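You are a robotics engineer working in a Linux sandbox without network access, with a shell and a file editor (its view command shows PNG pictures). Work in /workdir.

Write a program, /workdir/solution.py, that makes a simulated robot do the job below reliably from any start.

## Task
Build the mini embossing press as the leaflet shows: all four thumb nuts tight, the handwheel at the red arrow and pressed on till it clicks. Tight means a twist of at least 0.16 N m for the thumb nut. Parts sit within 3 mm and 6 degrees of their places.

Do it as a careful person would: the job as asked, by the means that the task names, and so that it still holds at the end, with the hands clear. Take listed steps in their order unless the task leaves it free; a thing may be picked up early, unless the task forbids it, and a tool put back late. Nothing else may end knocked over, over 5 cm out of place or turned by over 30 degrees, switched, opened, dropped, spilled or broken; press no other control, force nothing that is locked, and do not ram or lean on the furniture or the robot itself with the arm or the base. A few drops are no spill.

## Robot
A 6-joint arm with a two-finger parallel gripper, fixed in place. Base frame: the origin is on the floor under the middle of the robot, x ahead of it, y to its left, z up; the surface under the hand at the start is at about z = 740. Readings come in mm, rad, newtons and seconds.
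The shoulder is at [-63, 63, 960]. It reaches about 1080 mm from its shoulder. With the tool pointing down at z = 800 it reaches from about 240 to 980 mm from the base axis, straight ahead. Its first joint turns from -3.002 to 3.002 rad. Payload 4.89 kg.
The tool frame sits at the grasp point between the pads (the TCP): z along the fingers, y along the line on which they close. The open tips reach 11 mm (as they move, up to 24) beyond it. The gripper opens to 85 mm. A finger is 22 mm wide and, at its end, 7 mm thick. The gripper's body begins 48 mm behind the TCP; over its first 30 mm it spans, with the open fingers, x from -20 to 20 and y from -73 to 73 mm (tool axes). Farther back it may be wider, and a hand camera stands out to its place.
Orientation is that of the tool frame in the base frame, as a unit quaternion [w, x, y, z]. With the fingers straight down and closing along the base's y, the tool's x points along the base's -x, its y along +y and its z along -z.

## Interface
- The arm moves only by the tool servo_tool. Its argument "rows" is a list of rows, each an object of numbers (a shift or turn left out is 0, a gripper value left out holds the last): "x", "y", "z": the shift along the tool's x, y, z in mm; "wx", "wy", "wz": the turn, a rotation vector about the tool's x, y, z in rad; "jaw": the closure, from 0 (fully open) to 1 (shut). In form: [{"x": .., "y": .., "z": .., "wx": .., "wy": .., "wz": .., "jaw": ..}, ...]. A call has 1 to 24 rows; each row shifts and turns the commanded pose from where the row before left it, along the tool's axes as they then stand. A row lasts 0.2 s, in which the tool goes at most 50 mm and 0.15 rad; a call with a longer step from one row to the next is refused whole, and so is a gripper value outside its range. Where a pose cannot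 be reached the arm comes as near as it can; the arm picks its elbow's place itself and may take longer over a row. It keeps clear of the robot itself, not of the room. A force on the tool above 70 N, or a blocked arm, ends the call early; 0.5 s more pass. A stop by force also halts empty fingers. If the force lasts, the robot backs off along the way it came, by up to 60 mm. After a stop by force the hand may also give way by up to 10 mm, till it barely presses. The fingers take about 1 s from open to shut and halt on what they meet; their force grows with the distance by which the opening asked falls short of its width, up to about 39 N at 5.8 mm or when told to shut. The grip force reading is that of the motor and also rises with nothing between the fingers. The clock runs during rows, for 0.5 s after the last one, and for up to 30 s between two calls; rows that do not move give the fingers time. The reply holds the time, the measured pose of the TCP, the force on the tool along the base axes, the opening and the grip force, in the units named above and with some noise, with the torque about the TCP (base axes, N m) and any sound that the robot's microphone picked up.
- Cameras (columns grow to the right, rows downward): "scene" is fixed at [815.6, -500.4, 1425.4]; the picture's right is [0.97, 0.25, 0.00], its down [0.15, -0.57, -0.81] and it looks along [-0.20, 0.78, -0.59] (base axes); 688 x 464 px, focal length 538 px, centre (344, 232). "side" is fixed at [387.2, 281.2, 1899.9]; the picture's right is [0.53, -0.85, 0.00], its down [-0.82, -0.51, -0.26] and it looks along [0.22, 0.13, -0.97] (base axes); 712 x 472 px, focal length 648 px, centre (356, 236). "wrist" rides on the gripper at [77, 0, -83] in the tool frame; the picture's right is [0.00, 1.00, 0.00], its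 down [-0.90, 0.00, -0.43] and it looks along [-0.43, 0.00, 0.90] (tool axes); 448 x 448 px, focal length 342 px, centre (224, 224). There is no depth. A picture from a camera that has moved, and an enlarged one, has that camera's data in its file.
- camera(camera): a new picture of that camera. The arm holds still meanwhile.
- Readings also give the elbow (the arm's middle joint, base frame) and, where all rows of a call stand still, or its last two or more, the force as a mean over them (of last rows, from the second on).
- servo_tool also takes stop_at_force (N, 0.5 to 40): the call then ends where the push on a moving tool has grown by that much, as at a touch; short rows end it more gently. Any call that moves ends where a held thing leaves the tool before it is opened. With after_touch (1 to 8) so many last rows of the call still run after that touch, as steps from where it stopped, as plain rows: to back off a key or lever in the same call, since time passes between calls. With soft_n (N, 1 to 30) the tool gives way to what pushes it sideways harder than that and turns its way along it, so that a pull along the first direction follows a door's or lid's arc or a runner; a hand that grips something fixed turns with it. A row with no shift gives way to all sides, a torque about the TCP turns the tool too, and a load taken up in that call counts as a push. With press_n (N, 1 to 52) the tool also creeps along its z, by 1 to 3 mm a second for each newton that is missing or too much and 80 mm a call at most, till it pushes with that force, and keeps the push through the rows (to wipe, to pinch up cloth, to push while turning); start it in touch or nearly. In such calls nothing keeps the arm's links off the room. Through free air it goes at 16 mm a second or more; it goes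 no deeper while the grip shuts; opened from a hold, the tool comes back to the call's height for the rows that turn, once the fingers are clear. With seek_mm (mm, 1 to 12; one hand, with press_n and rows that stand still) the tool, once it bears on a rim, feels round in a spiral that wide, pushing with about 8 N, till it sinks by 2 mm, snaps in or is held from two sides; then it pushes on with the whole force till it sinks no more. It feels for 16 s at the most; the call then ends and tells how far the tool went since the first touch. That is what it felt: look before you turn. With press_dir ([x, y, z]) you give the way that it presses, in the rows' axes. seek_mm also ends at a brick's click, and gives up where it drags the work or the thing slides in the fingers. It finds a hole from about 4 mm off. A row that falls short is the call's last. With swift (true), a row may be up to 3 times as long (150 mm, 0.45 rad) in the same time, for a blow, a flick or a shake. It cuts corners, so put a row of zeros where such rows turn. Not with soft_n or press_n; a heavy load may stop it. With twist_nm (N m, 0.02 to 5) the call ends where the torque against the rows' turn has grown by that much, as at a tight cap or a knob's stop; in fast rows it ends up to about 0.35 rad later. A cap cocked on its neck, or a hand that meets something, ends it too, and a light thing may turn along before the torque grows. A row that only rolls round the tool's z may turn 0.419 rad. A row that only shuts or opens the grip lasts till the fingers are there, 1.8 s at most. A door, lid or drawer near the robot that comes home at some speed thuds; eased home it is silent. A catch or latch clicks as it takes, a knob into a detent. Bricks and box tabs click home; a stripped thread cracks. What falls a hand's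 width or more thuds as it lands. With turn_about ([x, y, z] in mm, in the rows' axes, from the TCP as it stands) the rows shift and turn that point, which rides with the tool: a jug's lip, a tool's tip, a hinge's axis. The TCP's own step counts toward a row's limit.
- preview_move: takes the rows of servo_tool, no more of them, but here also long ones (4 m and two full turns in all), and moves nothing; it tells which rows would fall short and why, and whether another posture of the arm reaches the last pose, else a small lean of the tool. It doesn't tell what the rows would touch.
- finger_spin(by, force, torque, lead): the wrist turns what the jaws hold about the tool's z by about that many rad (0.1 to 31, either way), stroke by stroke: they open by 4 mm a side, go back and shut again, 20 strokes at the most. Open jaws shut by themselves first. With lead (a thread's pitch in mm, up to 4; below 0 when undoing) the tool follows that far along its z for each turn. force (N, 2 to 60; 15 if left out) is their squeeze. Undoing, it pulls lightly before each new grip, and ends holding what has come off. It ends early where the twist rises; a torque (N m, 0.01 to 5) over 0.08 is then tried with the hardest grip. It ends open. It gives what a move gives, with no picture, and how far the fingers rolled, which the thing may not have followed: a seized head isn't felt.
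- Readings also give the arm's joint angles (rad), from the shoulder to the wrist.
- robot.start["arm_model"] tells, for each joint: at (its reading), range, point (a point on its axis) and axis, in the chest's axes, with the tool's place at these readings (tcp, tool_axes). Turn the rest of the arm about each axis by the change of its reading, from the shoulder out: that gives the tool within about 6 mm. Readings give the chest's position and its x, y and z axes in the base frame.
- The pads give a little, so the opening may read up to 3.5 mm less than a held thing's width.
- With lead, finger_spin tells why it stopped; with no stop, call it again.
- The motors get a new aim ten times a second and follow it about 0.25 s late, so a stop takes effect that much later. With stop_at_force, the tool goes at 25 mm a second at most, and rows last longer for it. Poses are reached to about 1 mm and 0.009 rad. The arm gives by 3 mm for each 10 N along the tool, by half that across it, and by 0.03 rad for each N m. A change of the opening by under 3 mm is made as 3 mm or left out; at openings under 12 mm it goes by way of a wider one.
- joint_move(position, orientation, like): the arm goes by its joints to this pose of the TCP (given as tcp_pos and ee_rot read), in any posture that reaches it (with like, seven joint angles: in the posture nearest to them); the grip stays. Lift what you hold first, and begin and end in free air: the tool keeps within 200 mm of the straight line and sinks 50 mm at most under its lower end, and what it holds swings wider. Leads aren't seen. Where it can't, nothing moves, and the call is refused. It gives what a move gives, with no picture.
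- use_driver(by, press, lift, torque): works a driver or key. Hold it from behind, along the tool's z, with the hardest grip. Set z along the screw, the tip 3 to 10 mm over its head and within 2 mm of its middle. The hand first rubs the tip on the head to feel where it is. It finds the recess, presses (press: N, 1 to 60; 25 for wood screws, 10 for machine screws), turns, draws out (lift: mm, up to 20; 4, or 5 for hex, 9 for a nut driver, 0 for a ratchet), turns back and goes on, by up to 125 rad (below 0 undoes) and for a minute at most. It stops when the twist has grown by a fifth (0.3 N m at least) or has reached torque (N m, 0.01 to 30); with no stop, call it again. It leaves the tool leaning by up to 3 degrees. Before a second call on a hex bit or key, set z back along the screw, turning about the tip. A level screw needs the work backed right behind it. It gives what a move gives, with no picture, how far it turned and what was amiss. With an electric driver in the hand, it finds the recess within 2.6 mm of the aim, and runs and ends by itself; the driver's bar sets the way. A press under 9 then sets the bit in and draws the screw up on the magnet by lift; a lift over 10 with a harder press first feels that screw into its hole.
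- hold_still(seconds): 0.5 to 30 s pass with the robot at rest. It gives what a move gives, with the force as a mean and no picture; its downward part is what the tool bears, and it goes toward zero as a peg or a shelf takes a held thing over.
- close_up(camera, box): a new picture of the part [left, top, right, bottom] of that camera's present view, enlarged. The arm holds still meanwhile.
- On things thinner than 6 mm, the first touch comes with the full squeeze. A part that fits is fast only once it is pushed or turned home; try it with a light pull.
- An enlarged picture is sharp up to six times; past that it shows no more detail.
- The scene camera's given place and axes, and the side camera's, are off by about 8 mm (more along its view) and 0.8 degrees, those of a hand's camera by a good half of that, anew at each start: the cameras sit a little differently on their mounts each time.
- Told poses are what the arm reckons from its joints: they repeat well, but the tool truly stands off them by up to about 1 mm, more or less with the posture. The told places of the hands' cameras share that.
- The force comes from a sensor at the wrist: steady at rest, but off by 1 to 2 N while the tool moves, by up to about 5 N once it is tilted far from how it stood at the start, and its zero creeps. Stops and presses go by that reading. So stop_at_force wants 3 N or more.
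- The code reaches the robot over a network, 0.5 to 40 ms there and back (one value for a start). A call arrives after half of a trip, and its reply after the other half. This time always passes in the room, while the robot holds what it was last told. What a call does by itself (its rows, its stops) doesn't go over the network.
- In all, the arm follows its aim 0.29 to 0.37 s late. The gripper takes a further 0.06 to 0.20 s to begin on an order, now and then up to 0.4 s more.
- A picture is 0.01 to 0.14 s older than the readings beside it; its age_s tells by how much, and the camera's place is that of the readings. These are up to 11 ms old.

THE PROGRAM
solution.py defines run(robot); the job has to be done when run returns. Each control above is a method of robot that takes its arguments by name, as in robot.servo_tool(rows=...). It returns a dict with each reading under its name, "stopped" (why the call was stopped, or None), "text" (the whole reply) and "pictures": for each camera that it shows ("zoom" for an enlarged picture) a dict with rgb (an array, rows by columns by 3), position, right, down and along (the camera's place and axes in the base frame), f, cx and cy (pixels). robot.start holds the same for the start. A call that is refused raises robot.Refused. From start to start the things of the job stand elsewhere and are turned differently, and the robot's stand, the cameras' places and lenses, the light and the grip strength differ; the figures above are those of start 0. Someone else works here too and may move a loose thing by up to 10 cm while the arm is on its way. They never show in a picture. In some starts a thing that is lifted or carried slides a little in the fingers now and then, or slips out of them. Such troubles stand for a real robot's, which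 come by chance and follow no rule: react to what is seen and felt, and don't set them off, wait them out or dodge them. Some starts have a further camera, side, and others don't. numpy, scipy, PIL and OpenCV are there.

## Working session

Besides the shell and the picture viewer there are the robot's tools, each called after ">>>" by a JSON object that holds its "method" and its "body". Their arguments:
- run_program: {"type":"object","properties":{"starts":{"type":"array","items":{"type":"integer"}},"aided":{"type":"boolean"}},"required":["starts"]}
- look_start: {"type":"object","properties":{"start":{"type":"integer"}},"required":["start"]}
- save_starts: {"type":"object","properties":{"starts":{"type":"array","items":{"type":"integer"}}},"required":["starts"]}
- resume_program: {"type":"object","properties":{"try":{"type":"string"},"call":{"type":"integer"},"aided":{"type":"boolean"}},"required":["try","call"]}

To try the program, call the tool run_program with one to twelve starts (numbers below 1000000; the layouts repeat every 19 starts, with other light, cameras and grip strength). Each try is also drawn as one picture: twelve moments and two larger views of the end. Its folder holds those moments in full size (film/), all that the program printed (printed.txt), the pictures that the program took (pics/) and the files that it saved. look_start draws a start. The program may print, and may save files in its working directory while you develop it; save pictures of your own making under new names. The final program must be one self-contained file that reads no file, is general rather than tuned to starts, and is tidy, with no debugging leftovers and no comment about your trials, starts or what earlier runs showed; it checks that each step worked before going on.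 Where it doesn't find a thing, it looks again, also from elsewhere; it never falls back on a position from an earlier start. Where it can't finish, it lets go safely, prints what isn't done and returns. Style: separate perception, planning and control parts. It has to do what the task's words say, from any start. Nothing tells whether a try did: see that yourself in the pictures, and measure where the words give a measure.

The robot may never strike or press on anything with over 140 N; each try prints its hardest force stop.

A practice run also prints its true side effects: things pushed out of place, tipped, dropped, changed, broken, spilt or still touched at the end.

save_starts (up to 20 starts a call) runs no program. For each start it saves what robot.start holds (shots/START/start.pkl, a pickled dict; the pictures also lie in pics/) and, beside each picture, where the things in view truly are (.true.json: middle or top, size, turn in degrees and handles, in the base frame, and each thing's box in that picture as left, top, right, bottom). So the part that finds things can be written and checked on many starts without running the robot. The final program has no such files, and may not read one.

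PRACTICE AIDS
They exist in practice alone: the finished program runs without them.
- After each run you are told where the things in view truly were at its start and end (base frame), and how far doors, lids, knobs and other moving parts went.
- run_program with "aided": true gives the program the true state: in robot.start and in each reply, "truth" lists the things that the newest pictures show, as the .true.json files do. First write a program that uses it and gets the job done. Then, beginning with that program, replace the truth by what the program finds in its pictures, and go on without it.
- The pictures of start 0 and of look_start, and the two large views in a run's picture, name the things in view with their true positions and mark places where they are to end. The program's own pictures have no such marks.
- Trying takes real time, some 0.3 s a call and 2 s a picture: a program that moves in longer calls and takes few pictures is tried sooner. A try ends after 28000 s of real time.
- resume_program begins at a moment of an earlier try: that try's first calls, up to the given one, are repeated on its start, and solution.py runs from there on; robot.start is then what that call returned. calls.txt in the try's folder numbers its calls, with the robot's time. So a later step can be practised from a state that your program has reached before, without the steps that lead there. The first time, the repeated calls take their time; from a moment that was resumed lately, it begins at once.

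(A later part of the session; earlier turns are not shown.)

```bash
cd /workdir && cat src/20_views* src/22_fit*
```

```text
# ======================================================================================
# Perception
# ======================================================================================

def camera_pose(picture):
    axes = Rotation.from_matrix(np.column_stack([picture[name] for name in ("right", "down", "along")]))
    return frame(axes.as_matrix(), picture["position"])


def sample(image, pixels, border=cv2.BORDER_REPLICATE):
    return cv2.remap(image, pixels.astype(np.float32), None, cv2.INTER_LINEAR, borderMode=border)


def rising(values, low, high):
    return np.clip((values - low) / (high - low), 0, 1)


def log_colours(rgb):
    """Redness, yellowness and brightness as logarithms, so that exposure only shifts the last."""
    red, green, blue = np.moveaxis(np.log(cv2.GaussianBlur(np.asarray(rgb, np.float32), (0, 0), 0.7) + 4), -1, 0)
    return red - green, green - blue, green


def colour_cast(pictures):
    """How far the camera's rendering of the pale wooden table is off its colour in white light."""
    red, yellow, light = np.concatenate([np.reshape(log_colours(p["rgb"]), (3, -1)) for p in pictures], axis=1)
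    wood = (abs(red - 0.15) < 0.2) & (yellow < 0.55) & (light > 4)
    wood &= abs(yellow - np.percentile(yellow[wood], 88) + 0.03) < 0.075
    wood &= light >= np.percentile(light[wood], 55)
    return np.array([np.median(red[wood]) - 0.15, np.median(yellow[wood]) - 0.25])


@dataclass
class Calibration:
    """What is known about one camera beyond its told data."""
    error: np.ndarray = field(default_factory=frame)
    cast: tuple = (0.0, 0.0)


class View:
    """A picture with its camera, and the hand and its load that stand in front of it."""

    def __init__(self, picture, calibration, tool=None, width=FULL_OPENING, load=None):
        self.rgb = np.asarray(picture["rgb"], np.float32)
        self.told, self.calibration = camera_pose(picture), calibration
        self.focal, self.centre = picture["f"], np.array([picture["cx"], picture["cy"]]) - 0.5
        self.size = np.array(self.rgb.shape[1::-1])
        self.tool, self.known = tool, {}
        self.hand = hand_shape(round(width, 1), whole=False)
        if load:
            self.hand = self.hand.carrying(load.shape, load.pose)

    @property
    def pose(self):
        return self.told @ self.calibration.error

    @property
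    def eye(self):
        return self.pose[:3, 3]

    def project(self, points):
        pose = self.pose
        local = (points - pose[:3, 3]) @ pose[:3, :3]
        return local[..., :2] / np.maximum(local[..., 2:], 1.0) * self.focal + self.centre

    def scale(self, point):
        """Pixels to the millimetre at that point."""
        return self.focal / max((point - self.eye) @ self.pose[:3, 2], 1.0)

    def inside(self, pixels, border=4):
        return ((pixels > border) & (pixels < self.size - 1 - border)).all(-1)

    def silhouette(self, shape, pose, grown=0):
        mask = np.zeros(self.rgb.shape[:2], np.uint8)
        for corners in shape.corners:
            pixels = np.clip(self.project(apply(pose, corners)), -9000, 9000)
            cv2.fillConvexPoly(mask, cv2.convexHull(np.round(pixels).astype(np.int32)), 1)
        return cv2.dilate(mask, np.ones((2 * int(grown) + 1,) * 2, np.uint8))

    def clear(self):
        """1 where the hand does not block the view."""
        if self.tool is None:
            return np.ones(self.rgb.shape[:2], np.float32)
        return 1 - self.silhouette(self.hand, self.tool, 4).astype(np.float32)

    def hand_bodies(self):
        return [] if self.tool is None else self.hand.solid.moved(self.tool, 0.8)

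    def likeness(self, *colours):
        """For each pixel, from 0 to 1, how like one of the named colours it is."""
        if colours not in self.known:
            red, yellow, light = log_colours(self.rgb)
            red, yellow = red - np.float32(self.calibration.cast[0]), yellow - np.float32(self.calibration.cast[1])
            rosy = rising(red - yellow, 0.15, 0.35)
            brass = rising(yellow - red, 0.2, 0.3) * rising(yellow, 0.2, 0.3)
            plain = rising(red, -0.2, -0.1) * (1 - rosy) * (1 - brass)
            warm = plain * rising(yellow, 0.12, 0.19)
            brown = rising(red - 0.4 * yellow, 0.08, 0.11)
            ground = (light + 0.65 * brown)[warm > 0.9]
            light = light - (np.median(ground) if len(ground) > 200 else np.percentile(light, 70))
            brown = rising(brown + rising(light, -0.2, -0.6), 0.9, 1.5)
            neutral = plain * rising(yellow, 0.2, 0.12)
            table = dict(wood=warm * (1 - brown), mat=warm * brown, neutral=neutral, rosy=rosy,
                         cream=neutral * rising(light, -0.45, -0.25), dark=neutral * rising(light, -0.15, -0.35),
                         pink=rosy * rising(red, 0.9, 0.7), red=rosy * rising(red, 0.6, 0.8),
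                         teal=rising(red, -0.08, -0.2), brass=brass)
            self.known[colours] = np.minimum(sum(table[name] for name in colours), 1).astype(np.float32)
        return self.known[colours]


@dataclass
class Outline:
    """The visible edge samples of a thing in one view."""
    view: View
    points: np.ndarray
    pixels: np.ndarray
    normals: np.ndarray
    gains: np.ndarray
    weights: np.ndarray
    rim: np.ndarray
    index: np.ndarray

    def slopes(self, origin):
        """How far each sample moves along its normal, in pixels, per unit of a nudge about the origin."""
        return np.column_stack([self.gains, np.radians(np.cross(self.points - origin, self.gains))])


def outline(shape, pose, view, blockers=(), stride=1):
    samples = shape.samples[::stride]
    eye = apply(inv(pose), view.eye)
    sight = unit(eye - samples[:, :3])
    facing = np.einsum("nij,nj->ni", samples[:, 6:12].reshape(-1, 2, 3), sight)
    rim = facing.min(1) < 0
    index = np.flatnonzero((facing.max(1) > 0) & (rim | (samples[:, 12] == 0) | (samples[:, 12] > 0.2) & (samples[:, 12] < 1.2)))
    samples, sight, rim, facing = samples[index], sight[index], rim[index], facing[index]
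    tangents, bulge = samples[:, 3:6], unit(samples[:, 6:9] + samples[:, 9:12])
    across = np.cross(tangents, sight)
    weights = samples[:, 13] * stride * norm(across, axis=1)
    across = unit(across) * np.where((across * bulge).sum(1) < 0, -1, 1)[:, None]
    local = samples[:, :3] + samples[:, 12:13] * np.where(rim[:, None], across, bulge)
    points = apply(pose, local)
    pixels = view.project(points)
    seen = view.inside(pixels) & ~shape.solid.hides(local + 0.3 * (across * rim[:, None] + bulge) + sight, eye)
    blockers = view.hand_bodies() + list(blockers)
    if blockers and seen.any():
        seen[seen] = ~Solid(blockers).hides(points[seen] + 2 * sight[seen] @ pose[:3, :3].T, view.eye)
    points, pixels, turn = points[seen], pixels[seen], pose[:3, :3]
    along = unit(view.project(points + 0.1 * tangents[seen] @ turn.T) - pixels)
    normals = along[:, ::-1] * [1, -1]
    gains = np.column_stack([((view.project(points + 0.01 * a) - pixels) * normals).sum(1) for a in AXES]) * 100
    sign = np.where((gains * (across[seen] @ turn.T)).sum(1) < 0, -1, 1)[:, None]
    weights = weights * np.where(rim | (samples[:, 12] == 0), 1, 0.3)
    return Outline(view, points, pixels, normals * sign, gains * sign, weights[seen], rim[seen],
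                   index[seen] * stride)


def find_edges(line, reach, gate=None):
    """For each sample the nearby edge's offset along the normal, in pixels, and how clear it is."""
    steps = np.arange(-np.ceil(reach) - 3, np.ceil(reach) + 3.1, 0.5)
    places = line.pixels[:, None] + steps[:, None] * line.normals[:, None]
    sideways = line.normals[:, None, ::-1] * [1, -1]
    profile = sum(sample(line.view.rgb, places + k * sideways) for k in (-1, 0, 1)) / 3
    slope = norm(ndimage.gaussian_filter1d(profile, 1.0, axis=1, order=1), axis=2) * 2
    level = profile.mean(2)[:, 1:-1]
    left, middle, right = slope[:, :-2], slope[:, 1:-1], slope[:, 2:]
    peak = (middle > left) & (middle >= right)
    offsets = steps[1:-1] + 0.25 * (left - right) / np.minimum(left - 2 * middle + right, -1e-6)
    contrast = middle / (2.0 + 0.025 * level)
    clarity = peak * contrast ** 2 / (1 + contrast ** 2) * np.sqrt(middle / (middle.max(1, keepdims=True) + 1e-6))
    if gate is not None:
        clarity *= 0.25 + 0.75 * sample(gate, places[:, 1:-1] - 2.5 * line.normals[:, None])
    best = np.arange(len(slope)), (clarity * np.exp(-(steps[1:-1] / reach) ** 2)).argmax(1)
    return np.where(peak[best], offsets[best], 0), clarity[best]
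@dataclass
class Fit:
    pose: np.ndarray
    support: float
    score: float
    covariance: np.ndarray


def equations(shape, pose, view, reach, blockers=(), colours=None, slack=(0.15, 0.03)):
    """Normal equations for the nudge that lays the shape's edges on the picture's, and how well they lie now.

    The slack (mm, degrees) is how far the view as a whole may be off.
    """
    line = outline(shape, pose, view, blockers)
    if len(line.points) < 4:
        return np.zeros((6, 6)), np.zeros(6), 0.0, 0.0
    scale = np.median(norm(line.gains, axis=1))
    reach = max(reach * scale, 1.5)
    offsets, clarity = find_edges(line, reach, view.likeness(*colours) if colours else None)
    noise = np.hypot(0.45, 0.2 * scale)
    weights = line.weights / 3 * clarity / (1 + (offsets / max(noise, 0.45 * reach)) ** 2) ** 2 / noise ** 2
    slopes = line.slopes(pose[:3, 3])
    matrix, vector = slopes.T @ (slopes * weights[:, None]), slopes.T @ (weights * offsets)
    damping = inv(np.eye(6) + matrix * np.repeat(slack, 3) ** 2)
    hits = line.weights @ (clarity * np.exp(-0.5 * (offsets / (1.5 * noise)) ** 2))
    return damping @ matrix, damping @ vector, hits, line.weights.sum()


def refine(shape, pose, views, doubt, prior=None, blockers=(), colours=None, reaches=(2.0, 1.5, 1.0, 0.7, 0.7)):
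    """Gauss-Newton fit of the edges; doubt is a 6x6 root of the covariance about the prior."""
    prior, stiffness = pose if prior is None else prior, inv(doubt @ doubt.T)
    for reach in reaches:
        matrix, vector, hits, total = map(sum, zip(*(equations(shape, pose, v, reach, blockers, colours) for v in views)))
        covariance = inv(matrix + stiffness)
        pose = nudged(pose, covariance @ (vector + stiffness @ step_between(pose, prior)))
    return Fit(pose, hits / max(total, 1.0), hits - 0.3 * total, covariance)


class Relief:
    """How strongly edges of each direction, with a thing's colour on their inner side, show around a place."""

    TURNS = 16

    def __init__(self, view, centre, radius, colours, detail=1.2):
        self.view, self.maps = view, {}
        scale = view.scale(centre)
        self.zoom = min(1.0, detail / scale)
        middle = view.project(centre)
        self.corner = np.clip(middle - 1.3 * scale * radius, 0, view.size - 16).astype(int)
        end = np.clip(middle + 1.3 * scale * radius, self.corner + 16, view.size).astype(int)
        self.scale = scale * self.zoom

        def cut(image):
            image = image[self.corner[1]:end[1], self.corner[0]:end[0]]
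            return cv2.resize(image, None, fx=self.zoom, fy=self.zoom, interpolation=cv2.INTER_AREA)

        image = cv2.GaussianBlur(np.log(cut(view.rgb) + 25), (0, 0), 0.6)
        dx, dy = cv2.Sobel(image, -1, 1, 0, scale=1 / 8), cv2.Sobel(image, -1, 0, 1, scale=1 / 8)
        xx, yy, xy = (dx * dx).sum(2), (dy * dy).sum(2), (dx * dy).sum(2)
        power, angle = xx + yy, 0.5 * np.arctan2(2 * xy, xx - yy)
        normal = np.dstack([np.cos(angle), np.sin(angle)])
        grid = np.dstack(np.mgrid[:len(power), :power.shape[1]][::-1])
        ridge = (power >= sample(power, grid + normal)) & (power > sample(power, grid - normal))
        clarity = ridge * power / (power + 0.03 ** 2 + 4 * np.percentile(power, 30)) * cut(view.clear)
        gate = cut(view.likeness(*colours))
        turns = (np.arange(self.TURNS) * 2 * np.pi / self.TURNS).astype(np.float32)
        facing = np.cos(angle[..., None] - turns)
        gates = [(clarity * (0.1 + 0.9 * sample(gate, grid - side * normal)))[..., None] for side in (1.8, -1.8)]
        self.sharp = (np.square(np.square(np.square(facing))) * np.where(facing > 0, *gates)).astype(np.float32)

    def rate(self, line, pose, poses, blur):
        """For each of the poses, the length of the outline (taken at pose) that lies on edges, less a toll."""
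        if blur not in self.maps:
            sigma = max(blur * self.scale, 0.8)
            spread = np.minimum(cv2.GaussianBlur(self.sharp, (0, 0), sigma) * (2.4 * sigma), 1)
            self.maps[blur] = np.pad(spread, ((1, 1), (1, 1), (0, 0)), constant_values=0.15)
        maps = self.maps[blur]
        local = np.column_stack([apply(inv(pose), line.points), np.ones(len(line.points))]).astype(np.float32)
        seen = ((inv(self.view.pose) @ poses)[:, :3].reshape(-1, 4).astype(np.float32) @ local.T).reshape(len(poses), 3, -1)
        factor = np.float32(self.view.focal * self.zoom) / np.maximum(seen[:, 2], 1)
        offset = ((self.view.centre + 0.5 - self.corner) * self.zoom + 1).astype(np.float32)
        column, row = (np.clip(seen[:, k] * factor + offset[k], 0, maps.shape[1 - k] - 1).astype(np.int32) for k in (0, 1))
        turn = np.round(np.arctan2(line.normals[:, 1], line.normals[:, 0]) * self.TURNS / (2 * np.pi)).astype(np.int32)
        hits = maps.ravel().take((row * maps.shape[1] + column) * self.TURNS + turn % self.TURNS)
        return (hits - 0.25) @ line.weights.astype(np.float32)


def nudged_many(pose, steps):
    poses = np.tile(pose, (len(steps), 1, 1))
    poses[:, :3, :3] = Rotation.from_rotvec(np.radians(steps[:, 3:])).as_matrix() @ pose[:3, :3]
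    poses[:, :3, 3] += steps[:, :3]
    return poses


def search(shape, pose, reliefs, doubt, blockers=(), blurs=(3.0, 1.5, 0.8)):
    """Narrows a cloud of poses, drawn from the doubt, down to the one that suits the edges best."""
    random = np.random.default_rng(0)
    prior, mean, root, whiten = pose, np.zeros(6), doubt, inv(doubt)
    stride = 1 + len(shape.samples) // 450
    for blur in blurs:
        lines = [outline(shape, pose, relief.view, blockers, stride) for relief in reliefs]
        toll = 0.006 * sum(line.weights.sum() for line in lines)
        for _ in range(3):
            steps = mean + random.standard_normal((300, 6)) @ root.T
            poses = nudged_many(prior, steps)
            scores = sum(relief.rate(line, pose, poses, blur) for relief, line in zip(reliefs, lines) if len(line.points))
            best = steps[np.argsort(toll * np.square(steps @ whiten.T).sum(1) - scores)[:24]]
            mean = best[:10].mean(0)
            root = np.linalg.cholesky(np.cov(best.T) + 0.25 * root @ root.T)
        pose = nudged(prior, mean)
    return pose


def calibrate(sightings, calibration):
    """Finds the hand camera's mounting error and a level thing's pose, which it returns.

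    A sighting is a view, the thing's pose in that camera's axes, and its covariance.
    """
    pose = sightings[0][0].pose @ sightings[0][1]
    stiffness = np.diag(np.array([99, 99, 99, 0.05, 0.05, 99, 6, 6, 10, 0.6, 0.6, 0.6]) ** -2.0)
    for tolerance in (999, 999, 30, 10, 5, 5, 5):
        level = np.degrees(np.cross(pose[:3, 2], Z))
        matrix, vector = stiffness.copy(), stiffness @ np.r_[0, 0, 0, level, step_between(calibration.error, frame())]
        for view, seen, covariance in sightings:
            miss, weight = step_between(pose, view.pose @ seen), inv(covariance)
            weight = weight / (1 + miss @ weight @ miss / tolerance ** 2)
            turn = view.told[:3, :3]
            swing = np.radians(np.cross(turn.T, pose[:3, 3] - view.eye).T)
            link = np.column_stack([np.eye(6), -np.block([[turn, swing], [0 * turn, turn]])])
            matrix, vector = matrix + link.T @ weight @ link, vector + link.T @ weight @ miss
        step = np.linalg.solve(matrix, vector)
        pose, calibration.error = nudged(pose, step[:6]), nudged(calibration.error, step[6:])
    return pose
```

```bash
cd /workdir && cat src/24_find* src/26_world*
```

```text
class Grid:
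    """Square cells over a level rectangle."""

    CELL = 2.0

    def __init__(self, low, high):
        self.low = np.asarray(low[:2], float)
        self.size = tuple(int(n) for n in (np.asarray(high[:2]) - self.low) / self.CELL + 1)

    def places(self):
        return (np.dstack(np.mgrid[:self.size[1], :self.size[0]][::-1]) * self.CELL + self.low).astype(np.float32)

    def cells(self, points):
        return (np.asarray(points)[..., :2] - self.low) / self.CELL

    def read(self, image, points):
        cells = np.clip(self.cells(points) + 0.5, 0, np.subtract(self.size, 1)).astype(int)
        return image[cells[..., 1], cells[..., 0]]

    def filled(self, points):
        """The mask of the convex hull of these points."""
        hull = cv2.convexHull(np.round(self.cells(points)).astype(np.int32))
        return cv2.fillConvexPoly(np.zeros(self.size[::-1], np.uint8), hull, 1) > 0

    def flatten(self, view, image, height):
        """The picture as it would look from straight above if all in it lay at that height."""
        lens = np.array([[view.focal, 0, view.centre[0]], [0, view.focal, view.centre[1]], [0, 0, 1]])
        plane = np.array([[self.CELL, 0, self.low[0]], [0, self.CELL, self.low[1]], [0, 0, height], [0, 0, 1]])
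        return cv2.warpPerspective(image, lens @ inv(view.pose)[:3] @ plane, self.size,
                                   flags=cv2.INTER_LINEAR | cv2.WARP_INVERSE_MAP)

    def cover(self, views, masks, colours, height):
        """The share of the views in which each cell has these colours, and the number that see it."""
        total = sum(self.flatten(v, np.dstack([v.likeness(*colours) * m, m]), height) for v, m in zip(views, masks))
        return total[..., 0] / np.maximum(total[..., 1], 0.5), total[..., 1]


def opened(mask, size):
    """The mask without whatever is narrower than this many cells."""
    disc = cv2.getStructuringElement(cv2.MORPH_ELLIPSE, (size, size))
    return cv2.morphologyEx(mask.astype(np.uint8), cv2.MORPH_OPEN, disc) > 0


def depth_in(mask):
    """How far each cell lies inside the mask."""
    return cv2.distanceTransform(mask.astype(np.uint8), cv2.DIST_L2, 5) * Grid.CELL


def blobs(mask, least):
    """The connected parts of the mask that have at least this area, largest first."""
    _, labels, stats, _ = cv2.connectedComponentsWithStats(mask.astype(np.uint8), connectivity=4)
    areas = stats[1:, cv2.CC_STAT_AREA] * Grid.CELL ** 2
    return [labels == k + 1 for k in np.argsort(-areas) if areas[k] >= least]


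def unhidden(view, things):
    """1 where neither the hand nor one of the things shows."""
    mask = view.clear
    for thing in things:
        mask = mask * (1 - view.silhouette(thing.shape, thing.pose, 1 + 2.5 * min(view.scale(thing.centre), 4)))
    return mask


def bodies_before(thing, views, things):
    """The bodies of those other things that may hide this one in a view."""
    def in_line(other):
        for view in views:
            here, there = thing.centre - view.eye, other.centre - view.eye
            if norm(unit(here) - unit(there)) < thing.shape.radius / norm(here) + other.shape.radius / norm(there):
                return True
        return False

    return [body for other in things if other is not thing and in_line(other) for body in other.shape.solid.moved(other.pose)]


def share_seen(thing, view, blockers):
    """How much of the thing's surface that faces the camera is in the picture and unhidden."""
    points = apply(thing.pose, thing.shape.skin[::1 + len(thing.shape.skin) // 150])
    seen = view.inside(view.project(points))
    blockers = view.hand_bodies() + list(blockers)
    if blockers and seen.any():
        seen &= ~Solid(blockers).hides(points + 3 * unit(view.eye - points), view.eye)
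    return seen.mean()


def best_views(thing, views, things, least=0.6, count=3):
    """Up to that many views from different places that show the thing well."""
    rated = []
    for view in views:
        if view.inside(view.project(thing.centre)):
            share = share_seen(thing, view, bodies_before(thing, [view], things))
            rated.append((share ** 3 * np.sqrt(view.scale(thing.centre)) * (share >= least), view))
    chosen = []
    for worth, view in sorted(rated, key=lambda pair: -pair[0]):
        if worth > 0 and len(chosen) < count and all(norm(view.eye - other.eye) > 30 for other in chosen):
            chosen.append(view)
    return chosen


def colouring(thing, views, colours):
    """The area of the thing's silhouettes that has these colours, and the area that has not."""
    areas = np.zeros(2)
    for view in views:
        shown = view.likeness(*colours)[view.silhouette(thing.shape, thing.pose) * view.clear > 0]
        areas += np.array([shown.sum(), len(shown) - shown.sum()]) / view.scale(thing.centre) ** 2
    return areas


def turned_to_mark(thing, views):
    """The pose turned about its own axis so that the kind's coloured mark lies where the pictures show it."""
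    point, colour, step = thing.kind.mark
    poses = [thing.pose @ frame(about(Z, angle)) for angle in range(0, 360, step)]
    points, shown = np.array([apply(pose, point) for pose in poses]), 0
    for view in views:
        blurred = cv2.GaussianBlur(view.likeness(colour) * view.clear, (0, 0), 2 * min(view.scale(thing.centre), 5))
        shown = shown + sample(blurred, view.project(points)[None], cv2.BORDER_CONSTANT)[0]
    return poses[np.argmax(shown)]


def doubt_of(thing, shift, turn):
    """The doubt about a thing at rest. The base stands level at a known height, and so does a roller."""
    turn = min(turn, 25 * turn / thing.shape.radius)
    if thing.kind is BASE or thing.kind.axis is X and abs(thing.pose[2, 0]) < 0.02:
        return shift, shift, 0.3, 0.05, 0.05, turn
    return shift, shift, shift, turn, turn, turn


def locate(thing, views, things, doubt, axes=AXES, reliefs=None):
    """Fits a thing whose pose is known up to the doubt: mm along, and degrees about, these axes."""
    shape, kind, blockers = thing.shape, thing.kind, bodies_before(thing, views, things)
    reliefs = {} if reliefs is None else reliefs
    for view in views:
        if (view, kind.colours) not in reliefs:
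            reliefs[view, kind.colours] = Relief(view, thing.centre, shape.radius + 10 + 3 * max(doubt[:3]), kind.colours)
    root = np.kron(np.eye(2), axes) * doubt
    pose = search(shape, thing.pose, [reliefs[view, kind.colours] for view in views], root, blockers)
    if kind.mark and doubt[5] > 3:
        pose = turned_to_mark(Thing(kind, pose, shape), views)
    prior = thing.pose if kind.axis is None else spun_towards(thing.pose, kind.axis, pose)
    fit = refine(shape, pose, views, root, prior if norm(turn_of(prior @ inv(pose))) < 90 else pose, blockers, kind.colours)
    fit.support /= kind.crispness
    return fit


def which_roller(thing, views):
    """The roller with these journals, told by where a shaft shows beyond them; None if there are no journals."""
    def shaft(pose, first, last):
        side = unit(np.cross(Z, pose[:3, 0]))
        lines = np.array([[apply(pose, x * X) + y * side for x in np.linspace(first, last, 9)] for y in (0, -12, 12)])
        shown = [sample(view.likeness(*GREY) * view.clear, view.project(lines), cv2.BORDER_CONSTANT).mean(1) for view in views]
        return max(middle - np.mean(flanks) for middle, *flanks in shown)

    ends = [thing.pose @ frame(turn) for turn in HALF_TURN]
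    trace("  shaft", [round(float(shaft(pose, *span)), 2) for pose in ends for span in ((62, 72), (84, 100))], level=2)
    if min(shaft(pose, 62, 72) for pose in ends) < 0.25:
        return None
    pose = max(ends, key=lambda pose: shaft(pose, 84, 100))
    return Thing(LONG, pose) if shaft(pose, 84, 100) > 0.4 else thing


def upright(up):
    """The turn that makes this direction in a thing point up."""
    return about(X, 180) if up[2] < -0.999 else Rotation.align_vectors([Z], [up])[0].as_matrix()


@functools.lru_cache(maxsize=None)
def stencils(kind):
    """For each way to rest and each half circle of headings: turns, and filters that answer to the footprint."""
    half, result = int(kind.shape.radius / Grid.CELL) + 7, []
    grid = Grid(np.full(2, -half * Grid.CELL), np.full(2, half * Grid.CELL))
    for rest in map(upright, kind.ups):
        same = kind.mark or any(np.allclose(rest @ alike, about(Z, 180) @ rest, atol=0.01) for alike in kind.alike)
        for first in (0,) if same else (0, 180):
            result.append([])
            for heading in np.arange(first, first + 180, min(15, 300 / kind.shape.radius)):
                turn = about(Z, heading) @ rest
                inside = np.any([grid.filled((corners - kind.shape.middle) @ turn.T) for corners in kind.shape.corners], axis=0)
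                ring = abs(depth_in(~inside) - 7) < 4
                result[-1].append((turn, (inside / inside.sum() - ring / ring.sum()).astype(np.float32)))
    return result


def guesses(kinds, grid, cover, blob, ground):
    """Poses in which parts of these kinds, resting at that height, would give the blob; best first."""
    rows, columns = np.nonzero(blob)
    top, left = max(rows.min() - 40, 0), max(columns.min() - 40, 0)
    window = np.s_[top:rows.max() + 41, left:columns.max() + 41]
    cover, near, result = cover[window], depth_in(~blob[window]) < 12, []
    for kind in kinds:
        for family in stencils(kind):
            answers = [(cv2.filter2D(cover, -1, stencil, borderType=cv2.BORDER_CONSTANT) * near, turn) for turn, stencil in family]
            answer, turn = max(answers, key=lambda pair: pair[0].max())
            row, column = np.unravel_index(answer.argmax(), answer.shape)
            middle = np.r_[grid.places[top + row, left + column], ground - ((kind.shape.hull - kind.shape.middle) @ turn[2]).min()]
            result.append((answer.max(), Thing(kind, frame(turn, middle - turn @ kind.shape.middle))))
    result.sort(key=lambda pair: -pair[0])
    return [thing for answer, thing in result if answer > max(0.3, 0.65 * result[0][0])]


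def recognise(candidates, views, things, ground):
    """The one of the rival guesses that edges and colours bear out best, or None. The ground is a range of heights."""
    views, reliefs, best, most = best_views(candidates[0], views, things, 0.75), {}, None, 0
    for guess in candidates if views else []:
        turn = min(15, 450 / guess.shape.radius)
        tilt = 0.1 if guess.kind is BASE else 1.0 if guess.kind is IDLE else 0.8 * turn
        fit = locate(guess, views, things, (*[max(5, guess.shape.radius / 11)] * 2, 5, tilt, tilt, turn), reliefs=reliefs)
        thing = Thing(guess.kind, fit.pose, guess.shape)
        right, wrong = colouring(thing, views, guess.kind.colours)
        if guess.kind.tint and colouring(thing, views, guess.kind.tint)[0] < 0.2 * right:
            continue
        lowest = apply(fit.pose, thing.shape.hull)[:, 2].min()
        afloat = abs(lowest - np.clip(lowest, ground[0], ground[1] + guess.kind.stand))
        worth = (fit.score + (right - 2 * wrong) / 25) / (1 + (afloat / 8) ** 2)
        trace("  guess", guess.kind.name, np.round(thing.centre), np.round(fit.pose[2, :3], 2), round(fit.support, 2), round(fit.score), round(right), round(wrong), round(worth), level=2)
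        if fit.support > 0.52 and right > 1.2 * wrong and afloat < (20 if guess.kind is BASE else 10) and worth > most:
            best, most = thing, worth
    return which_roller(best, views) if best and best.kind is IDLE else best


def find(kinds, views, things, grid, area, ground, like=None):
    """Yields the parts of these similar kinds that rest in that range of heights and are not among the things."""
    height = np.mean(ground) + (16 if BASE in kinds else 1.2 * np.mean([k.shape.middle[2] - k.shape.hull[:, 2].min() for k in kinds]))
    least = 0.3 * min((family[0][1] > 0).sum() for kind in kinds for family in stencils(kind)) * Grid.CELL ** 2
    height, area, things = height + kinds[0].stand, area.copy(), list(things)
    for _ in range(12):
        cover = grid.cover(views, [unhidden(view, things) for view in views], kinds[0].hue, height)[0] * area
        for blob in blobs(opened(cover > 0.5, 4), least):
            candidates = guesses(kinds, grid, cover, blob, np.mean(ground) + kinds[0].stand)
            candidates = [Thing(guess.kind, guess.pose, like and like.shape) for guess in candidates]
            thing = recognise(candidates, views, things, ground) if candidates else None
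            if thing:
                things.append(thing)
                yield thing
                break
            area &= ~blob
        else:
            return
class Site:
    """A map of what is not a part: the table, its mats, the leaflet, other clutter and the walls."""

    LEAFLET_HEIGHT, LEAFLET_DEPTH, LEAFLET_SLOPE = 275, 200, np.tan(np.radians(60))

    def __init__(self, views, things, level):
        self.grid = grid = Grid((-500, -900), (1500, 1300))
        self.level = level = round(16 * level) / 16
        masks = [unhidden(view, things) for view in views]
        wood, seen = grid.cover(views, masks, ("wood",), level)
        tops = self.groups(opened(wood > (0.6 if len(views) > 2 else 0.4), 29), 10)
        if not tops:
            raise Setback("the table is not in sight")
        top = np.concatenate(tops)
        table, low, high = grid.filled(top), top.min(0), top.max(0)
        self.area = (depth_in(table) > 10) & (norm(grid.places, axis=2) < 1230)
        self.extent = (low + high) / 2, max(high - low) / 2
        self.heights = np.full(table.shape, level, np.float32)
        mats = self.add_mats(opened(grid.cover(views, masks, ("mat",), level + MAT_THICKNESS)[0] > 0.5, 4) & (depth_in(table) > 12))

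        foreign = cv2.blur(grid.cover(views, masks, NOT_GROUND, level)[0], (9, 9)) > 0.5
        for blob in blobs(opened(table & ndimage.binary_fill_holes(foreign), 31), 0):
            if max(cv2.minAreaRect(grid.places[blob])[1]) > 320:
                self.add_leaflet(grid.places[blob])
            else:
                self.heights = np.maximum(self.heights, level + np.minimum(2 * depth_in(blob), 150))

        plain = np.where(mats, wood < 0.5, (wood > 0.5) | (seen < 0.5)) & (depth_in(table) > 20)
        self.even = ~opened(~plain, 4) & (self.heights == level + MAT_THICKNESS * mats)
        robot = [350 * towards(heading)[:2] for heading in range(0, 360, 15)]
        self.indoors = depth_in(grid.filled(np.r_[top, robot]))
        self.heights = cv2.dilate(self.heights, np.ones((3, 3), np.uint8))

    def groups(self, mask, gap):
        """The places of the mask's cells, grouped over gaps of twice this width; largest first."""
        return [self.grid.places[blob & mask] for blob in blobs(depth_in(~mask) < gap, 15000)]

    def add_mats(self, brown):
        mats = np.zeros_like(brown)
        for places in self.groups(brown, 20):
            rectangle = cv2.minAreaRect(places)
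            if min(rectangle[1]) > 120:
                mats |= self.grid.filled(cv2.boxPoints(rectangle))
        self.heights[mats] += MAT_THICKNESS
        return mats

    def add_leaflet(self, places):
        """The leaflet leans back from its straight foot, which faces the robot."""
        def straightness(heading):
            depths = places @ towards(heading)[:2]
            return np.sum(depths < depths.min() + 8)

        turn = about(Z, max(heading_of(places.mean(0)) + np.arange(-45, 45, 0.5), key=straightness))[:2, :2]
        depths, sideways = (places @ turn).T
        behind, along = np.moveaxis(self.grid.places @ turn - [np.percentile(depths, 0.5), 0], -1, 0)
        front = sideways[depths < depths.min() + 40]
        under = (along > front.min() - 10) & (along < front.max() + 10) & (behind > -5)
        rise = np.minimum((behind + 5) * self.LEAFLET_SLOPE, self.LEAFLET_HEIGHT) * (under & (behind < self.LEAFLET_DEPTH))
        self.heights = np.maximum(self.heights, self.level + rise)
        self.area &= ~ndimage.binary_dilation(under, iterations=4)

    def ground(self, points):
        return self.grid.read(self.heights, points)

    def clearance(self, points):
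        """About how far the points stay from the walls and from all that stands on the table."""
        ground = self.ground(points)
        flat = ground <= self.level + MAT_THICKNESS
        return np.minimum((points[..., 2] - ground) * np.where(flat, 2, 0.5), self.grid.read(self.indoors, points) - 5)


class World:
    """All that is known of the table: the site, the loose parts, and the press as far as it is built."""

    def __init__(self):
        self.site, self.press, self.loose, self.fitted = None, None, [], []

    @property
    def things(self):
        return self.loose + ([self.press] if self.press else [])

    @property
    def ground(self):
        return self.site.level, self.site.level + MAT_THICKNESS

    def missing(self):
        kinds = [thing.kind for thing in self.loose + self.fitted]
        return [kind for kind in ORDER if kinds.count(kind) < len(kind.seat.places)]

    def fit_on(self, kind, pose):
        """Notes that a part now sits on the base, at this pose in the base's axes."""
        self.fitted.append(Thing(kind, pose))
        self.press.shape = self.press.shape.carrying(kind.shape, pose)

    def window(self, centre, reach):
        grid = Grid(centre[:2] - reach, centre[:2] + reach)
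        return grid, self.site.grid.read(self.site.area, grid.places)

    def find_press(self, views, centre, reach):
        found = next(find((BASE,), views, self.loose, *self.window(centre, reach), (self.site.level,) * 2, self.press), None)
        self.press = found or self.press
        return bool(found)

    def confirm(self, thing, views):
        """Fits a known thing anew; tells whether it is still there, or None where the views do not show it."""
        views = best_views(thing, views, self.things, 0.4 if thing is self.press else 0.65)
        if not views:
            return None
        fit = locate(thing, views, self.things, doubt_of(thing, 2, 6))
        trace("  confirm", thing.kind.name, np.round(step_between(thing.pose, fit.pose), 1), round(fit.support, 2), level=2)
        if fit.support > 0.45:
            thing.pose = fit.pose
        return fit.support > 0.45

    def update(self, views, centre, reach, ground=None):
        """Brings what is known of the loose parts around the centre up to date."""
        if self.confirm(self.press, views) is False:
            self.find_press(views, self.press.centre, 260)
        self.loose = [thing for thing in self.loose if self.confirm(thing, views) is not False]
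        grid, area = self.window(centre, reach)
        for kinds in LOOKALIKES:
            for thing in find(kinds, views, self.things, grid, area, ground or self.ground):
                self.loose.append(thing)
                if thing.kind.axis is X:
                    self.lay_level(thing, views)

    def lay_level(self, roller, views):
        """A roller mirrors its surroundings, which blurs its height; the ground beneath it tells more."""
        height = self.site.ground(roller.centre) + roller.shape.hull[:, 2].max()
        if abs(roller.pose[2, 0]) < 0.12 and abs(roller.centre[2] - height) < 9:
            roller.pose = frame(about(Z, heading_of(roller.pose[:, 0])), np.r_[roller.pose[:2, 3], height])
            self.confirm(roller, views)
```

```bash
cd /workdir && cat src/40_kin* src/42_plan*
```

```text
# ======================================================================================
# Planning
# ======================================================================================

class Kinematics:
    """Closed-form kinematics of the arm in its elbow-up posture."""

    def __init__(self, start):
        model = start["arm_model"]
        points, side = np.array(model["point"]), np.array(model["axis"][1])
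        in_plane = points - np.outer(points @ side, side)
        self.origin = points[0] + start["chest position"]
        self.upper, self.fore = norm(in_plane[3] - in_plane[1]), norm(in_plane[4] - in_plane[3])
        self.offset = (points[5] - points[0]) @ side
        self.wrist = (points[5] - points[6]) @ model["axis"][5]
        self.hand = (model["tcp"] - points[5]) @ model["axis"][6]
        self.limits = np.delete(model["range"], 2, axis=0)

    def joints(self, pose):
        """The six joint angles (rad) for a tool pose, or None where it is out of reach."""
        centre = pose[:3, 3] - self.hand * pose[:3, 2] - self.origin
        radius = np.hypot(centre[0], centre[1])
        if radius < self.offset + 120:
            return None
        swing = np.arctan2(centre[1], centre[0]) - np.arcsin(self.offset / radius)
        m = about(Z, -np.degrees(swing)) @ pose[:3, :3] * [-1, 1, -1]
        dip = np.arctan2(m[0, 2], m[2, 2])
        out = np.sqrt(radius ** 2 - self.offset ** 2) - self.wrist * np.cos(dip)
        up = centre[2] + self.wrist * np.sin(dip)
        bend = (out ** 2 + up ** 2 - self.upper ** 2 - self.fore ** 2) / (2 * self.upper * self.fore)
        if abs(bend) > 1:
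            return None
        elbow = np.arccos(bend)
        lift = np.arctan2(out, up) - np.arctan2(self.fore * np.sin(elbow), self.upper + self.fore * bend)
        return np.array([swing, lift, elbow, lift + elbow - dip,
                         np.pi / 2 + np.arcsin(np.clip(m[1, 2], -1, 1)), -np.arctan2(m[1, 0], m[1, 1])])

    def polar(self, pose):
        """The pose's radius, heading and height as seen from the first joint."""
        place = pose[:3, 3] - self.origin
        return norm(place[:2]), heading_of(place), place[2]

    def orientation(self, q):
        angles = [q[1] + q[2] - q[3], np.pi / 2 - q[4], -q[5]]
        return about(Z, np.degrees(q[0])) @ Rotation.from_euler("YXZ", angles).as_matrix() * [-1, 1, -1]

    def reaches(self, pose, slack=1.0):
        """Whether the pose keeps clear of joint stops, a stretched elbow, a folded wrist and the robot's body."""
        q = self.joints(pose)
        if q is None:
            return False
        inside = np.minimum(q - self.limits[:, 0], self.limits[:, 1] - q).min() > 0.03 + 0.07 * slack
        return bool(inside and q[1] > 0.04 * slack - 0.25 and q[2] > 0.15 + 0.12 * slack and np.sin(q[4]) > 0.4 + 0.1 * slack)

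    def undersides(self, pose):
        """Points on the lower half of the wrist housings and the forearm."""
        q = self.joints(pose)
        out, side = towards(np.degrees(q[0])), towards(np.degrees(q[0]) + 90)
        dip = q[1] + q[2] - q[3]
        centre = pose[:3, 3] - self.hand * pose[:3, 2]
        first = centre - self.wrist * (np.cos(dip) * out - np.sin(dip) * Z)
        elbow = self.origin + self.upper * (np.sin(q[1]) * out + np.cos(q[1]) * Z)
        knots = [centre + 70 * pose[:3, 2], centre, first, first - self.offset * side, elbow]
        spine = np.concatenate([np.linspace(a, b, int(norm(b - a) / 40) + 2) for a, b in zip(knots, knots[1:])])
        ring = np.array([-Z] + [towards(h) * np.cos(e) - Z * np.sin(e) for h in range(0, 360, 45) for e in (0, 0.8)])
        return (spine[:, None] + 56 * ring).reshape(-1, 3)
@dataclass
class Grasp:
    """A part's pose in the tool frame, with its width there."""
    hold: np.ndarray
    width: float
    cost: float = 0.0


@dataclass
class Pick:
    thing: Thing
    grasp: Grasp
    opening: float
    cost: float

    @property
    def tool(self):
        return self.thing.pose @ inv(self.grasp.hold)


@dataclass
class Plan:
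    """A pick and where the part then goes: a pose in the base's axes if it is fitted, else one on the table."""
    pick: Pick
    goal: np.ndarray
    fitted: bool
    cost: float = 0.0


def grasps_of(grips):
    result = []
    for grip in grips:
        for lean, side in itertools.product(grip.leans, (1, -1)):
            z = about(grip.across, lean) @ unit(grip.across[2] * grip.across - Z)
            tool = frame(np.column_stack([np.cross(side * grip.across, z), side * grip.across, z]),
                         grip.anchor + z * (grip.depth - tip_reach(grip.width)))
            result.append(Grasp(inv(tool), grip.width, grip.cost))
    return result


def tilt_of(tool):
    return np.degrees(np.arccos(np.clip(-tool[2, 2], -1, 1)))


def way_out(tool):
    """The direction in which open fingers leave a part: as nearly up as their faces allow."""
    return unit(Z - tool[2, 1] * tool[:3, 1])


def resting(shape, turn, place, ground):
    """The pose of a shape that stands on the ground with its middle over the place."""
    return frame(turn, np.r_[place[:2] - (turn @ shape.middle)[:2], ground - (shape.hull @ turn[2]).min()])


class Planner:
    """Chooses grasps, places, viewpoints and routes that the arm can reach and that keep clear of everything."""

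    AMPLE = 20.0

    def __init__(self, kinematics, world, mount):
        self.kinematics, self.world, self.mount = kinematics, world, mount

    def room_for(self, points, things):
        """The least distance, up to an ample one, between the points and the site or the things."""
        least = min(self.AMPLE, self.world.site.clearance(points).min())
        for thing in things if least > 0 else []:
            near = points[points[:, 2] < apply(thing.pose, thing.shape.hull)[:, 2].max() + least]
            near = near[np.square(near - thing.centre).sum(1) < (thing.shape.radius + least) ** 2]
            if len(near):
                least = min(least, thing.shape.solid.distance(apply(inv(thing.pose), near)).min())
        return least

    def clearance(self, tools, opening, things, load=None, slack=1.0, margin=2.5):
        """How clear the hand, the arm and a load stay at these poses; negative if one is out of reach."""
        if not all(self.kinematics.reaches(tool, slack) for tool in tools):
            return -1.0
        skin, least = hand_shape(round(opening)).skin, self.AMPLE
        groups = [(skin[skin[:, 2] > -30], 0), (skin[skin[:, 2] <= -30], margin)]
        for points, spare in groups + ([(apply(load.pose, load.shape.skin), 0)] if load else []):
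            if least > 0:
                least = min(least, self.room_for(np.concatenate([apply(tool, points) for tool in tools]), things) - spare)
        if least > 0:
            least = min(least, self.room_for(np.concatenate([self.kinematics.undersides(tool) for tool in tools]), things))
        return least

    def others(self, *excluded):
        return [thing for thing in self.world.things if thing not in excluded]

    # Routes

    def leg(self, start, end, stride):
        """Poses on an even sweep round the robot from one pose to the other, turning as the joints would."""
        kinematics = self.kinematics
        first, last = (np.r_[kinematics.joints(pose), kinematics.polar(pose)] for pose in (start, end))
        for count in itertools.count(int(norm(end[:3, 3] - start[:3, 3]) / stride) + 1):
            poses = [frame(kinematics.orientation(q), kinematics.origin + radius * towards(heading) + height * Z)
                     for *q, radius, heading, height in np.linspace(first, last, count + 1)]
            steps = np.array([step_between(a, b) for a, b in zip(poses, poses[1:])])
            if norm(steps[:, :3], axis=1).max() <= stride and norm(steps[:, 3:], axis=1).max() < 8:
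                return poses[1:]

    def raised(self, tool, height):
        """The pose lifted to that height, and drawn in or out as far as the arm's reach demands."""
        tool = shifted(tool, max(0.0, height - tool[2, 3]) * Z)
        outward = towards(self.kinematics.polar(tool)[1])
        candidates = (shifted(tool, distance * outward) for distance in sorted(range(-240, 200, 12), key=abs))
        return next((pose for pose in candidates if self.kinematics.reaches(pose, 0.5)), None)

    def route(self, start, end, opening, load=None):
        """One straight leg, or legs up, across and down that go no higher than need be; None if there are none."""
        def room(*poses):
            return self.clearance(poses, opening, self.world.things, load, 0)

        at_start, at_end = room(start), room(end)
        heights = max(start[2, 3], end[2, 3]) + np.array([0, 25, 50, 80, 120, 170, 230, 300])
        for needed in (14, 5) if at_end > 0 else ():
            if room(start, *self.leg(start, end, 16)) >= needed:
                return [(start, end)]
            for top, over in ((self.raised(start, height), self.raised(end, height)) for height in heights):
                if (top is not None and over is not None and room(top, *self.leg(top, over, 16)) >= needed
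                        and (at_start <= 0 or room(*self.leg(start, top, 16)) >= min(needed, at_start / 2))
                        and room(*self.leg(over, end, 16)) >= min(needed, at_end / 2)):
                    return [leg for leg in ((start, top), (top, over), (over, end)) if norm(step_between(*leg)) > 0.05]
        return None

    # Viewpoints

    def viewing(self, target, distance, turn):
        """The tool pose that has the target in the part of the picture that the fingers leave free."""
        sight = turn @ self.mount[:3, :3] @ about(X, 8) @ Z
        return frame(turn, target - distance * sight - turn @ self.mount[:3, 3])

    def viewpoints(self, target, distance, start, count, opening, load, apart=26):
        """Tool poses near the start that look at the target from different sides."""
        outward, here = heading_of(target - self.kinematics.origin), self.kinematics.joints(start)
        rated = []
        for heading, pitch, roll in itertools.product(range(0, 360, 45), (15, 0, -15, -30), (0, -15, 15, -30, 30)):
            tool = self.viewing(target, distance, pointing_down(outward + heading, pitch) @ about(X, roll))
            if self.kinematics.reaches(tool):
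                sight = unit(target - apply(tool, self.mount[:3, 3]))
                slant = np.degrees(np.arccos(-sight[2]))
                rated.append((abs(slant - 24) / 10 + tilt_of(tool) / 25 + abs(self.kinematics.joints(tool) - here)[5], tool, sight))
        chosen = []
        for _, tool, sight in sorted(rated, key=lambda entry: entry[0]):
            if len(chosen) < count and all(sight @ other < np.cos(np.radians(apart)) for _, other in chosen):
                if self.clearance([tool], opening, self.world.things, load) > 15:
                    chosen.append((tool, sight))
        return [tool for tool, _ in chosen]

    def survey(self, shift=0.0):
        """Tool poses high over the table that between them see all of it that is within reach."""
        site, poses = self.world.site, []
        for radius, target, azimuths in ((490, 565, range(-20, 100, 16)), (660, 850, range(76, -30, -16))):
            for azimuth in np.add(azimuths, shift):
                eye = self.kinematics.origin * [1, 1, 0] + (site.level + 430) * Z + radius * towards(azimuth)
                aim = eye + (target - radius) * towards(azimuth) - 430 * Z
                pitch = np.degrees(np.arcsin(-self.mount[0, 2]) - np.arctan2(target - radius, 430)) - 8
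                tool = self.viewing(aim, norm(aim - eye), pointing_down(azimuth, pitch))
                in_room = site.grid.read(site.indoors, np.array([tool[:3, 3], eye, aim])) > [150, 90, 0]
                if in_room.all() and self.clearance([tool], FULL_OPENING, []) > 10:
                    poses.append(tool)
        return poses

    def calibration(self):
        """Tool poses that see the base from two heights, turned and tilted all ways."""
        target, poses = apply(self.world.press.pose, 40 * Z), []
        outward = heading_of(target - self.kinematics.origin)
        for heading, pitch, distance in ((-150, 0, 360), (-100, 25, 270), (-60, -20, 360), (-20, 0, 250), (0, -25, 330), (20, 20, 380),
                                         (60, -15, 260), (100, 25, 370), (150, 0, 260), (150, 25, 330), (90, 0, 300), (0, 5, 300)):
            options = [self.viewing(target, distance, pointing_down(outward + heading, pitch + change)) for change in (0, 12, -12, 24)]
            poses += [tool for tool in options if self.clearance([tool], FULL_OPENING, self.world.things) > 15][:1]
        return poses

    # Picking and placing

    def pick(self, thing, grasp, things):
        """The pick with the opening that keeps the fingers clearest, or None."""
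        tool = thing.pose @ inv(grasp.hold)
        if tilt_of(tool) > 62 or abs(tool[2, 1]) > 0.7:
            return None
        own, shut = thing.shape.solid, hand_shape(round(grasp.width + 3)).skin
        if own.distance(apply(inv(grasp.hold), shut)).min() < 0.3 or self.clearance([tool], grasp.width, things) < 1.5:
            return None
        tools = [shifted(tool, back * way_out(tool)) for back in (0, 14, 30, 55)]
        openings = {min(grasp.width + 2 * gap, FULL_OPENING) for gap in ((9, 6, 4) if thing.kind is not BASE else (6,))}
        room, opening = max((self.clearance(tools, opening, things + [thing]), opening) for opening in openings)
        return Pick(thing, grasp, opening, grasp.cost + (tilt_of(tool) / 25) ** 2 + 6 / room) if room > 1.5 else None

    def picks(self, thing, things=None):
        things = self.others(thing) if things is None else things
        if thing.kind in (LONG, IDLE):
            thing.pose = spun_towards(thing.pose, X, about(Z, heading_of(thing.pose[:, 0])))
        picks = (self.pick(thing, grasp, things) for grasp in grasps_of(thing.kind.grips))
        return sorted(filter(None, picks), key=lambda pick: pick.cost)

    def free_places(self, kind):
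        taken = [thing.pose[:3, 3] for thing in self.world.fitted if thing.kind is kind]
        return [place for place in kind.seat.places if all(norm(place - other) > 20 for other in taken)]

    def room_to_fit(self, kind, grasp, goal, things, press, slack=2.0):
        """How clear the hand stays while it fits a part held so; negative where it cannot."""
        seat, way = kind.seat, press.pose[:3, :3] @ kind.seat.way
        tool = shifted(press.pose @ goal @ inv(grasp.hold), seat.let_go * way)
        if tilt_of(tool) > seat.steepest + 5 * (2 - slack) or not self.kinematics.reaches(tool, slack):
            return -1.0
        tools = [shifted(tool, back * way) for back in (0, 12, *seat.looks)]
        room = self.clearance(tools, min(grasp.width + 7, FULL_OPENING), things + [press], slack=slack / 2, margin=0)
        if kind is WHEEL and room > 0:
            wheels = np.concatenate([apply(pose @ grasp.hold, kind.shape.skin) for pose in tools])
            room = min(room, self.room_for(wheels, things) - 1)
        return room

    def fitting(self, kind, grasp, things, press=None):
        """The cost and the goal, in the base's axes, of the best way to fit a part held so; or None."""
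        options, press = [], press or self.world.press
        for place, turn in itertools.product(self.free_places(kind), kind.seat.turns or kind.alike):
            goal = frame(turn, place)
            room = self.room_to_fit(kind, grasp, goal, things, press)
            if room > 0.8:
                tool = press.pose @ goal @ inv(grasp.hold)
                camera_low = tool[2, 0] < -0.5
                options.append(((tilt_of(tool) / 15) ** 2 + 3 / room + 0.1 * self.kinematics.joints(tool)[5] ** 2 + 2 * camera_low, goal))
        return min(options, key=lambda option: option[0], default=None)

    def direct(self, picks, things):
        """The best plan that takes a part straight to its place, or None."""
        best = None
        for pick in picks:
            if best and pick.cost > best.cost:
                break
            option = self.fitting(pick.thing.kind, pick.grasp, things)
            if option and (best is None or pick.cost + option[0] < best.cost):
                best = Plan(pick, option[1], True, pick.cost + option[0])
        return best

    def open_ground(self, things, bare=False):
        """For each cell, how far it is to the nearest thing, edge of a mat or uneven ground."""
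        site = self.world.site
        free = site.even & (cv2.morphologyEx(site.heights, cv2.MORPH_GRADIENT, np.ones((3, 3), np.uint8)) == 0)
        for thing in things:
            free &= ~site.grid.filled(apply(thing.pose, thing.shape.hull))
        return depth_in(free & (site.heights == site.level) if bare else free)

    def spots(self, shape, near, things):
        """Free spots for a part that are easy to reach, nearest first."""
        site = self.world.site
        places, room = site.grid.places[::14, ::14].reshape(-1, 2), self.open_ground(things)[::14, ::14].ravel()
        radius = norm(places - self.kinematics.origin[:2], axis=1)
        cost = norm(places - near[:2], axis=1) + 4 * np.maximum(shape.radius + 45 - room, 0) + 2 * np.maximum(radius - 780, 0)
        fine = (room > shape.radius + 6) & (radius > 420) & (radius < 860)
        return places[fine][np.argsort(cost[fine])]

    def putting_down(self, thing, grasp, up, spots, things, then_fit):
        """A pose on one of the spots in which a part held so can be left with that side up; or None."""
        rest, outward = upright(up), heading_of(thing.centre - self.kinematics.origin)
        if tilt_of(frame(rest) @ inv(grasp.hold)) > 60 or abs((rest @ grasp.hold[1, :3])[2]) > 0.45:
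            return None
        facing = heading_of(rest @ grasp.hold[1, :3]) - 90
        for spot, heading in itertools.product(spots, (0, 45, -45, 90, -90, 135, -135, 180)):
            pose = resting(thing.shape, about(Z, outward + heading - facing) @ rest, spot, self.world.site.ground(spot))
            tool = pose @ inv(grasp.hold)
            if self.clearance([tool], grasp.width, [], slack=2) < 1.5:
                continue
            tools = [shifted(tool, back * way_out(tool)) for back in (0, 25, 60)]
            if self.clearance(tools, min(grasp.width + 10, FULL_OPENING), things) > 1.5:
                if not then_fit or self.direct(self.picks(Thing(thing.kind, pose), things), [t for t in things if t is not self.world.press]):
                    return pose
                then_fit -= 1
                if not then_fit:
                    break
        return None

    def ups_of(self, thing):
        """How far the part is from upright, and the ways it may rest, each with that same measure, best first."""
        def askew(up):
            return np.degrees(np.arccos(np.clip(max((turn @ up)[2] for turn in thing.kind.alike), -1, 1)))

        ups = np.unique(np.round([turn @ up for up in thing.kind.ups for turn in thing.kind.alike], 6) + 0.0, axis=0)
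        return askew(thing.pose[2, :3]), sorted(((askew(up), unit(up)) for up in ups), key=lambda pair: pair[0])

    def indirect(self, picks, aside=None):
        """A plan that leaves a part easier to take than it is now, or else aside from a point; or None."""
        if not picks:
            return None
        thing = picks[0].thing
        things, (now, ups) = self.others(thing), self.ups_of(thing)
        spots = self.spots(thing.shape, thing.centre, things)
        if aside is not None:
            spots = spots[norm(spots - aside[:2], axis=1) > 150]
        for askew, up in ups:
            if askew < 1 or askew < now - 40 or aside is not None:
                leans = [pick.cost + (tilt_of(frame(upright(up)) @ inv(pick.grasp.hold)) / 25) ** 2 for pick in picks]
                for index in np.argsort(leans)[:8]:
                    pose = self.putting_down(thing, picks[index].grasp, up, spots[:10], things, 3 * (askew < 1 and aside is None))
                    if pose is not None:
                        return Plan(picks[index], pose, False, leans[index] + 10)
        return None

    def clearing(self, thing, picks):
        """A plan that takes a neighbour of the part, or of the press, out of the hand's way; or None."""
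        press, neighbours = self.world.press, self.others(thing, self.world.press)
        for point in (thing.centre, press.centre):
            for other in sorted(neighbours, key=lambda other: norm(other.centre - point))[:3]:
                rest = self.others(thing, other, press)
                freed = self.picks(thing, rest + [press])
                plan = (freed and not picks or self.direct(freed, rest)) and self.indirect(self.picks(other), point)
                if plan:
                    return plan
        crowd = [other for other in neighbours if norm(other.centre - thing.centre) < thing.shape.radius + other.shape.radius + 30]
        return next(filter(None, (self.indirect(self.picks(other), thing.centre) for other in crowd if not picks)), None)

    def plan(self, thing):
        """The next move for this part: to its place, to a better rest, a neighbour's, or else onto open ground."""
        picks = self.picks(thing)
        return (self.direct(picks, self.others(thing, self.world.press)) or self.indirect(picks)
                or self.clearing(thing, picks) or self.indirect(picks, thing.centre))

    # The base's own place

    def suits(self, pose):
        """Whether the hand can work on all four posts and press the wheel on with the base at this pose."""
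        press = Thing(BASE, pose, self.world.press.shape)
        over_posts = [frame(pointing_down(heading_of(post - self.kinematics.origin) + turn), post)
                      for post in apply(pose, POSTS + 140 * Z) for turn in (-135, -45, 45, 135)]
        wheel = apply(pose, [(x, y, 0) for x in (90, 115, 140, 165) for y in (-22, 22)])
        site = self.world.site
        return ((site.ground(wheel) == site.level).all() and self.clearance(over_posts, 40, [], slack=3) > 10 and
                any(self.fitting(WHEEL, grasp, [], press) for grasp in grasps_of(WHEEL.grips[3:4])))

    def suits_well(self, pose):
        return all(self.suits(nudged(pose, np.array([0, 0, 0, 0, 0, angle]))) for angle in (0, -5, 5))

    def press_picks(self):
        """The ways to lift the press: by a socket while that is free, by the handle once the nuts are on."""
        grips = BASE.grips if self.free_places(NUT) else [HANDLE_GRIP]
        return list(filter(None, (self.pick(self.world.press, grasp, self.world.loose) for grasp in grasps_of(grips))))

    def press_move(self):
        """A plan that sets the base down where it suits, moving it as little as can be; or None."""
        press, site, loose, picks = self.world.press, self.world.site, self.world.loose, self.press_picks()
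        room, rated = self.open_ground(loose, bare=True), []
        rim = np.array([(85 * x, 75 * y, 0) for x in np.linspace(-1, 1, 9) for y in np.linspace(-1, 1, 9)])
        shifts = np.array([(x, y, 0) for x in range(-180, 181, 12) for y in range(-180, 181, 12)], float)
        for angle in range(-180, 180, 10):
            turned = nudged(press.pose, np.array([0, 0, 0, 0, 0, angle]))
            least = site.grid.read(room, apply(turned, rim) + shifts[:, None]).min(1)
            costs = norm(shifts, axis=1) + abs(angle) / 2 + 4 * np.maximum(30 - least, 0)
            rated += [(costs[k], shifted(turned, shifts[k])) for k in np.flatnonzero(least > 8)]
        for cost, pose in sorted(rated, key=lambda pair: pair[0])[:4000]:
            if self.suits_well(pose):
                for pick in sorted(picks, key=lambda pick: pick.cost):
                    if self.pick(Thing(BASE, pose, press.shape), pick.grasp, loose):
                        return Plan(pick, pose, False, cost)
        return None
```

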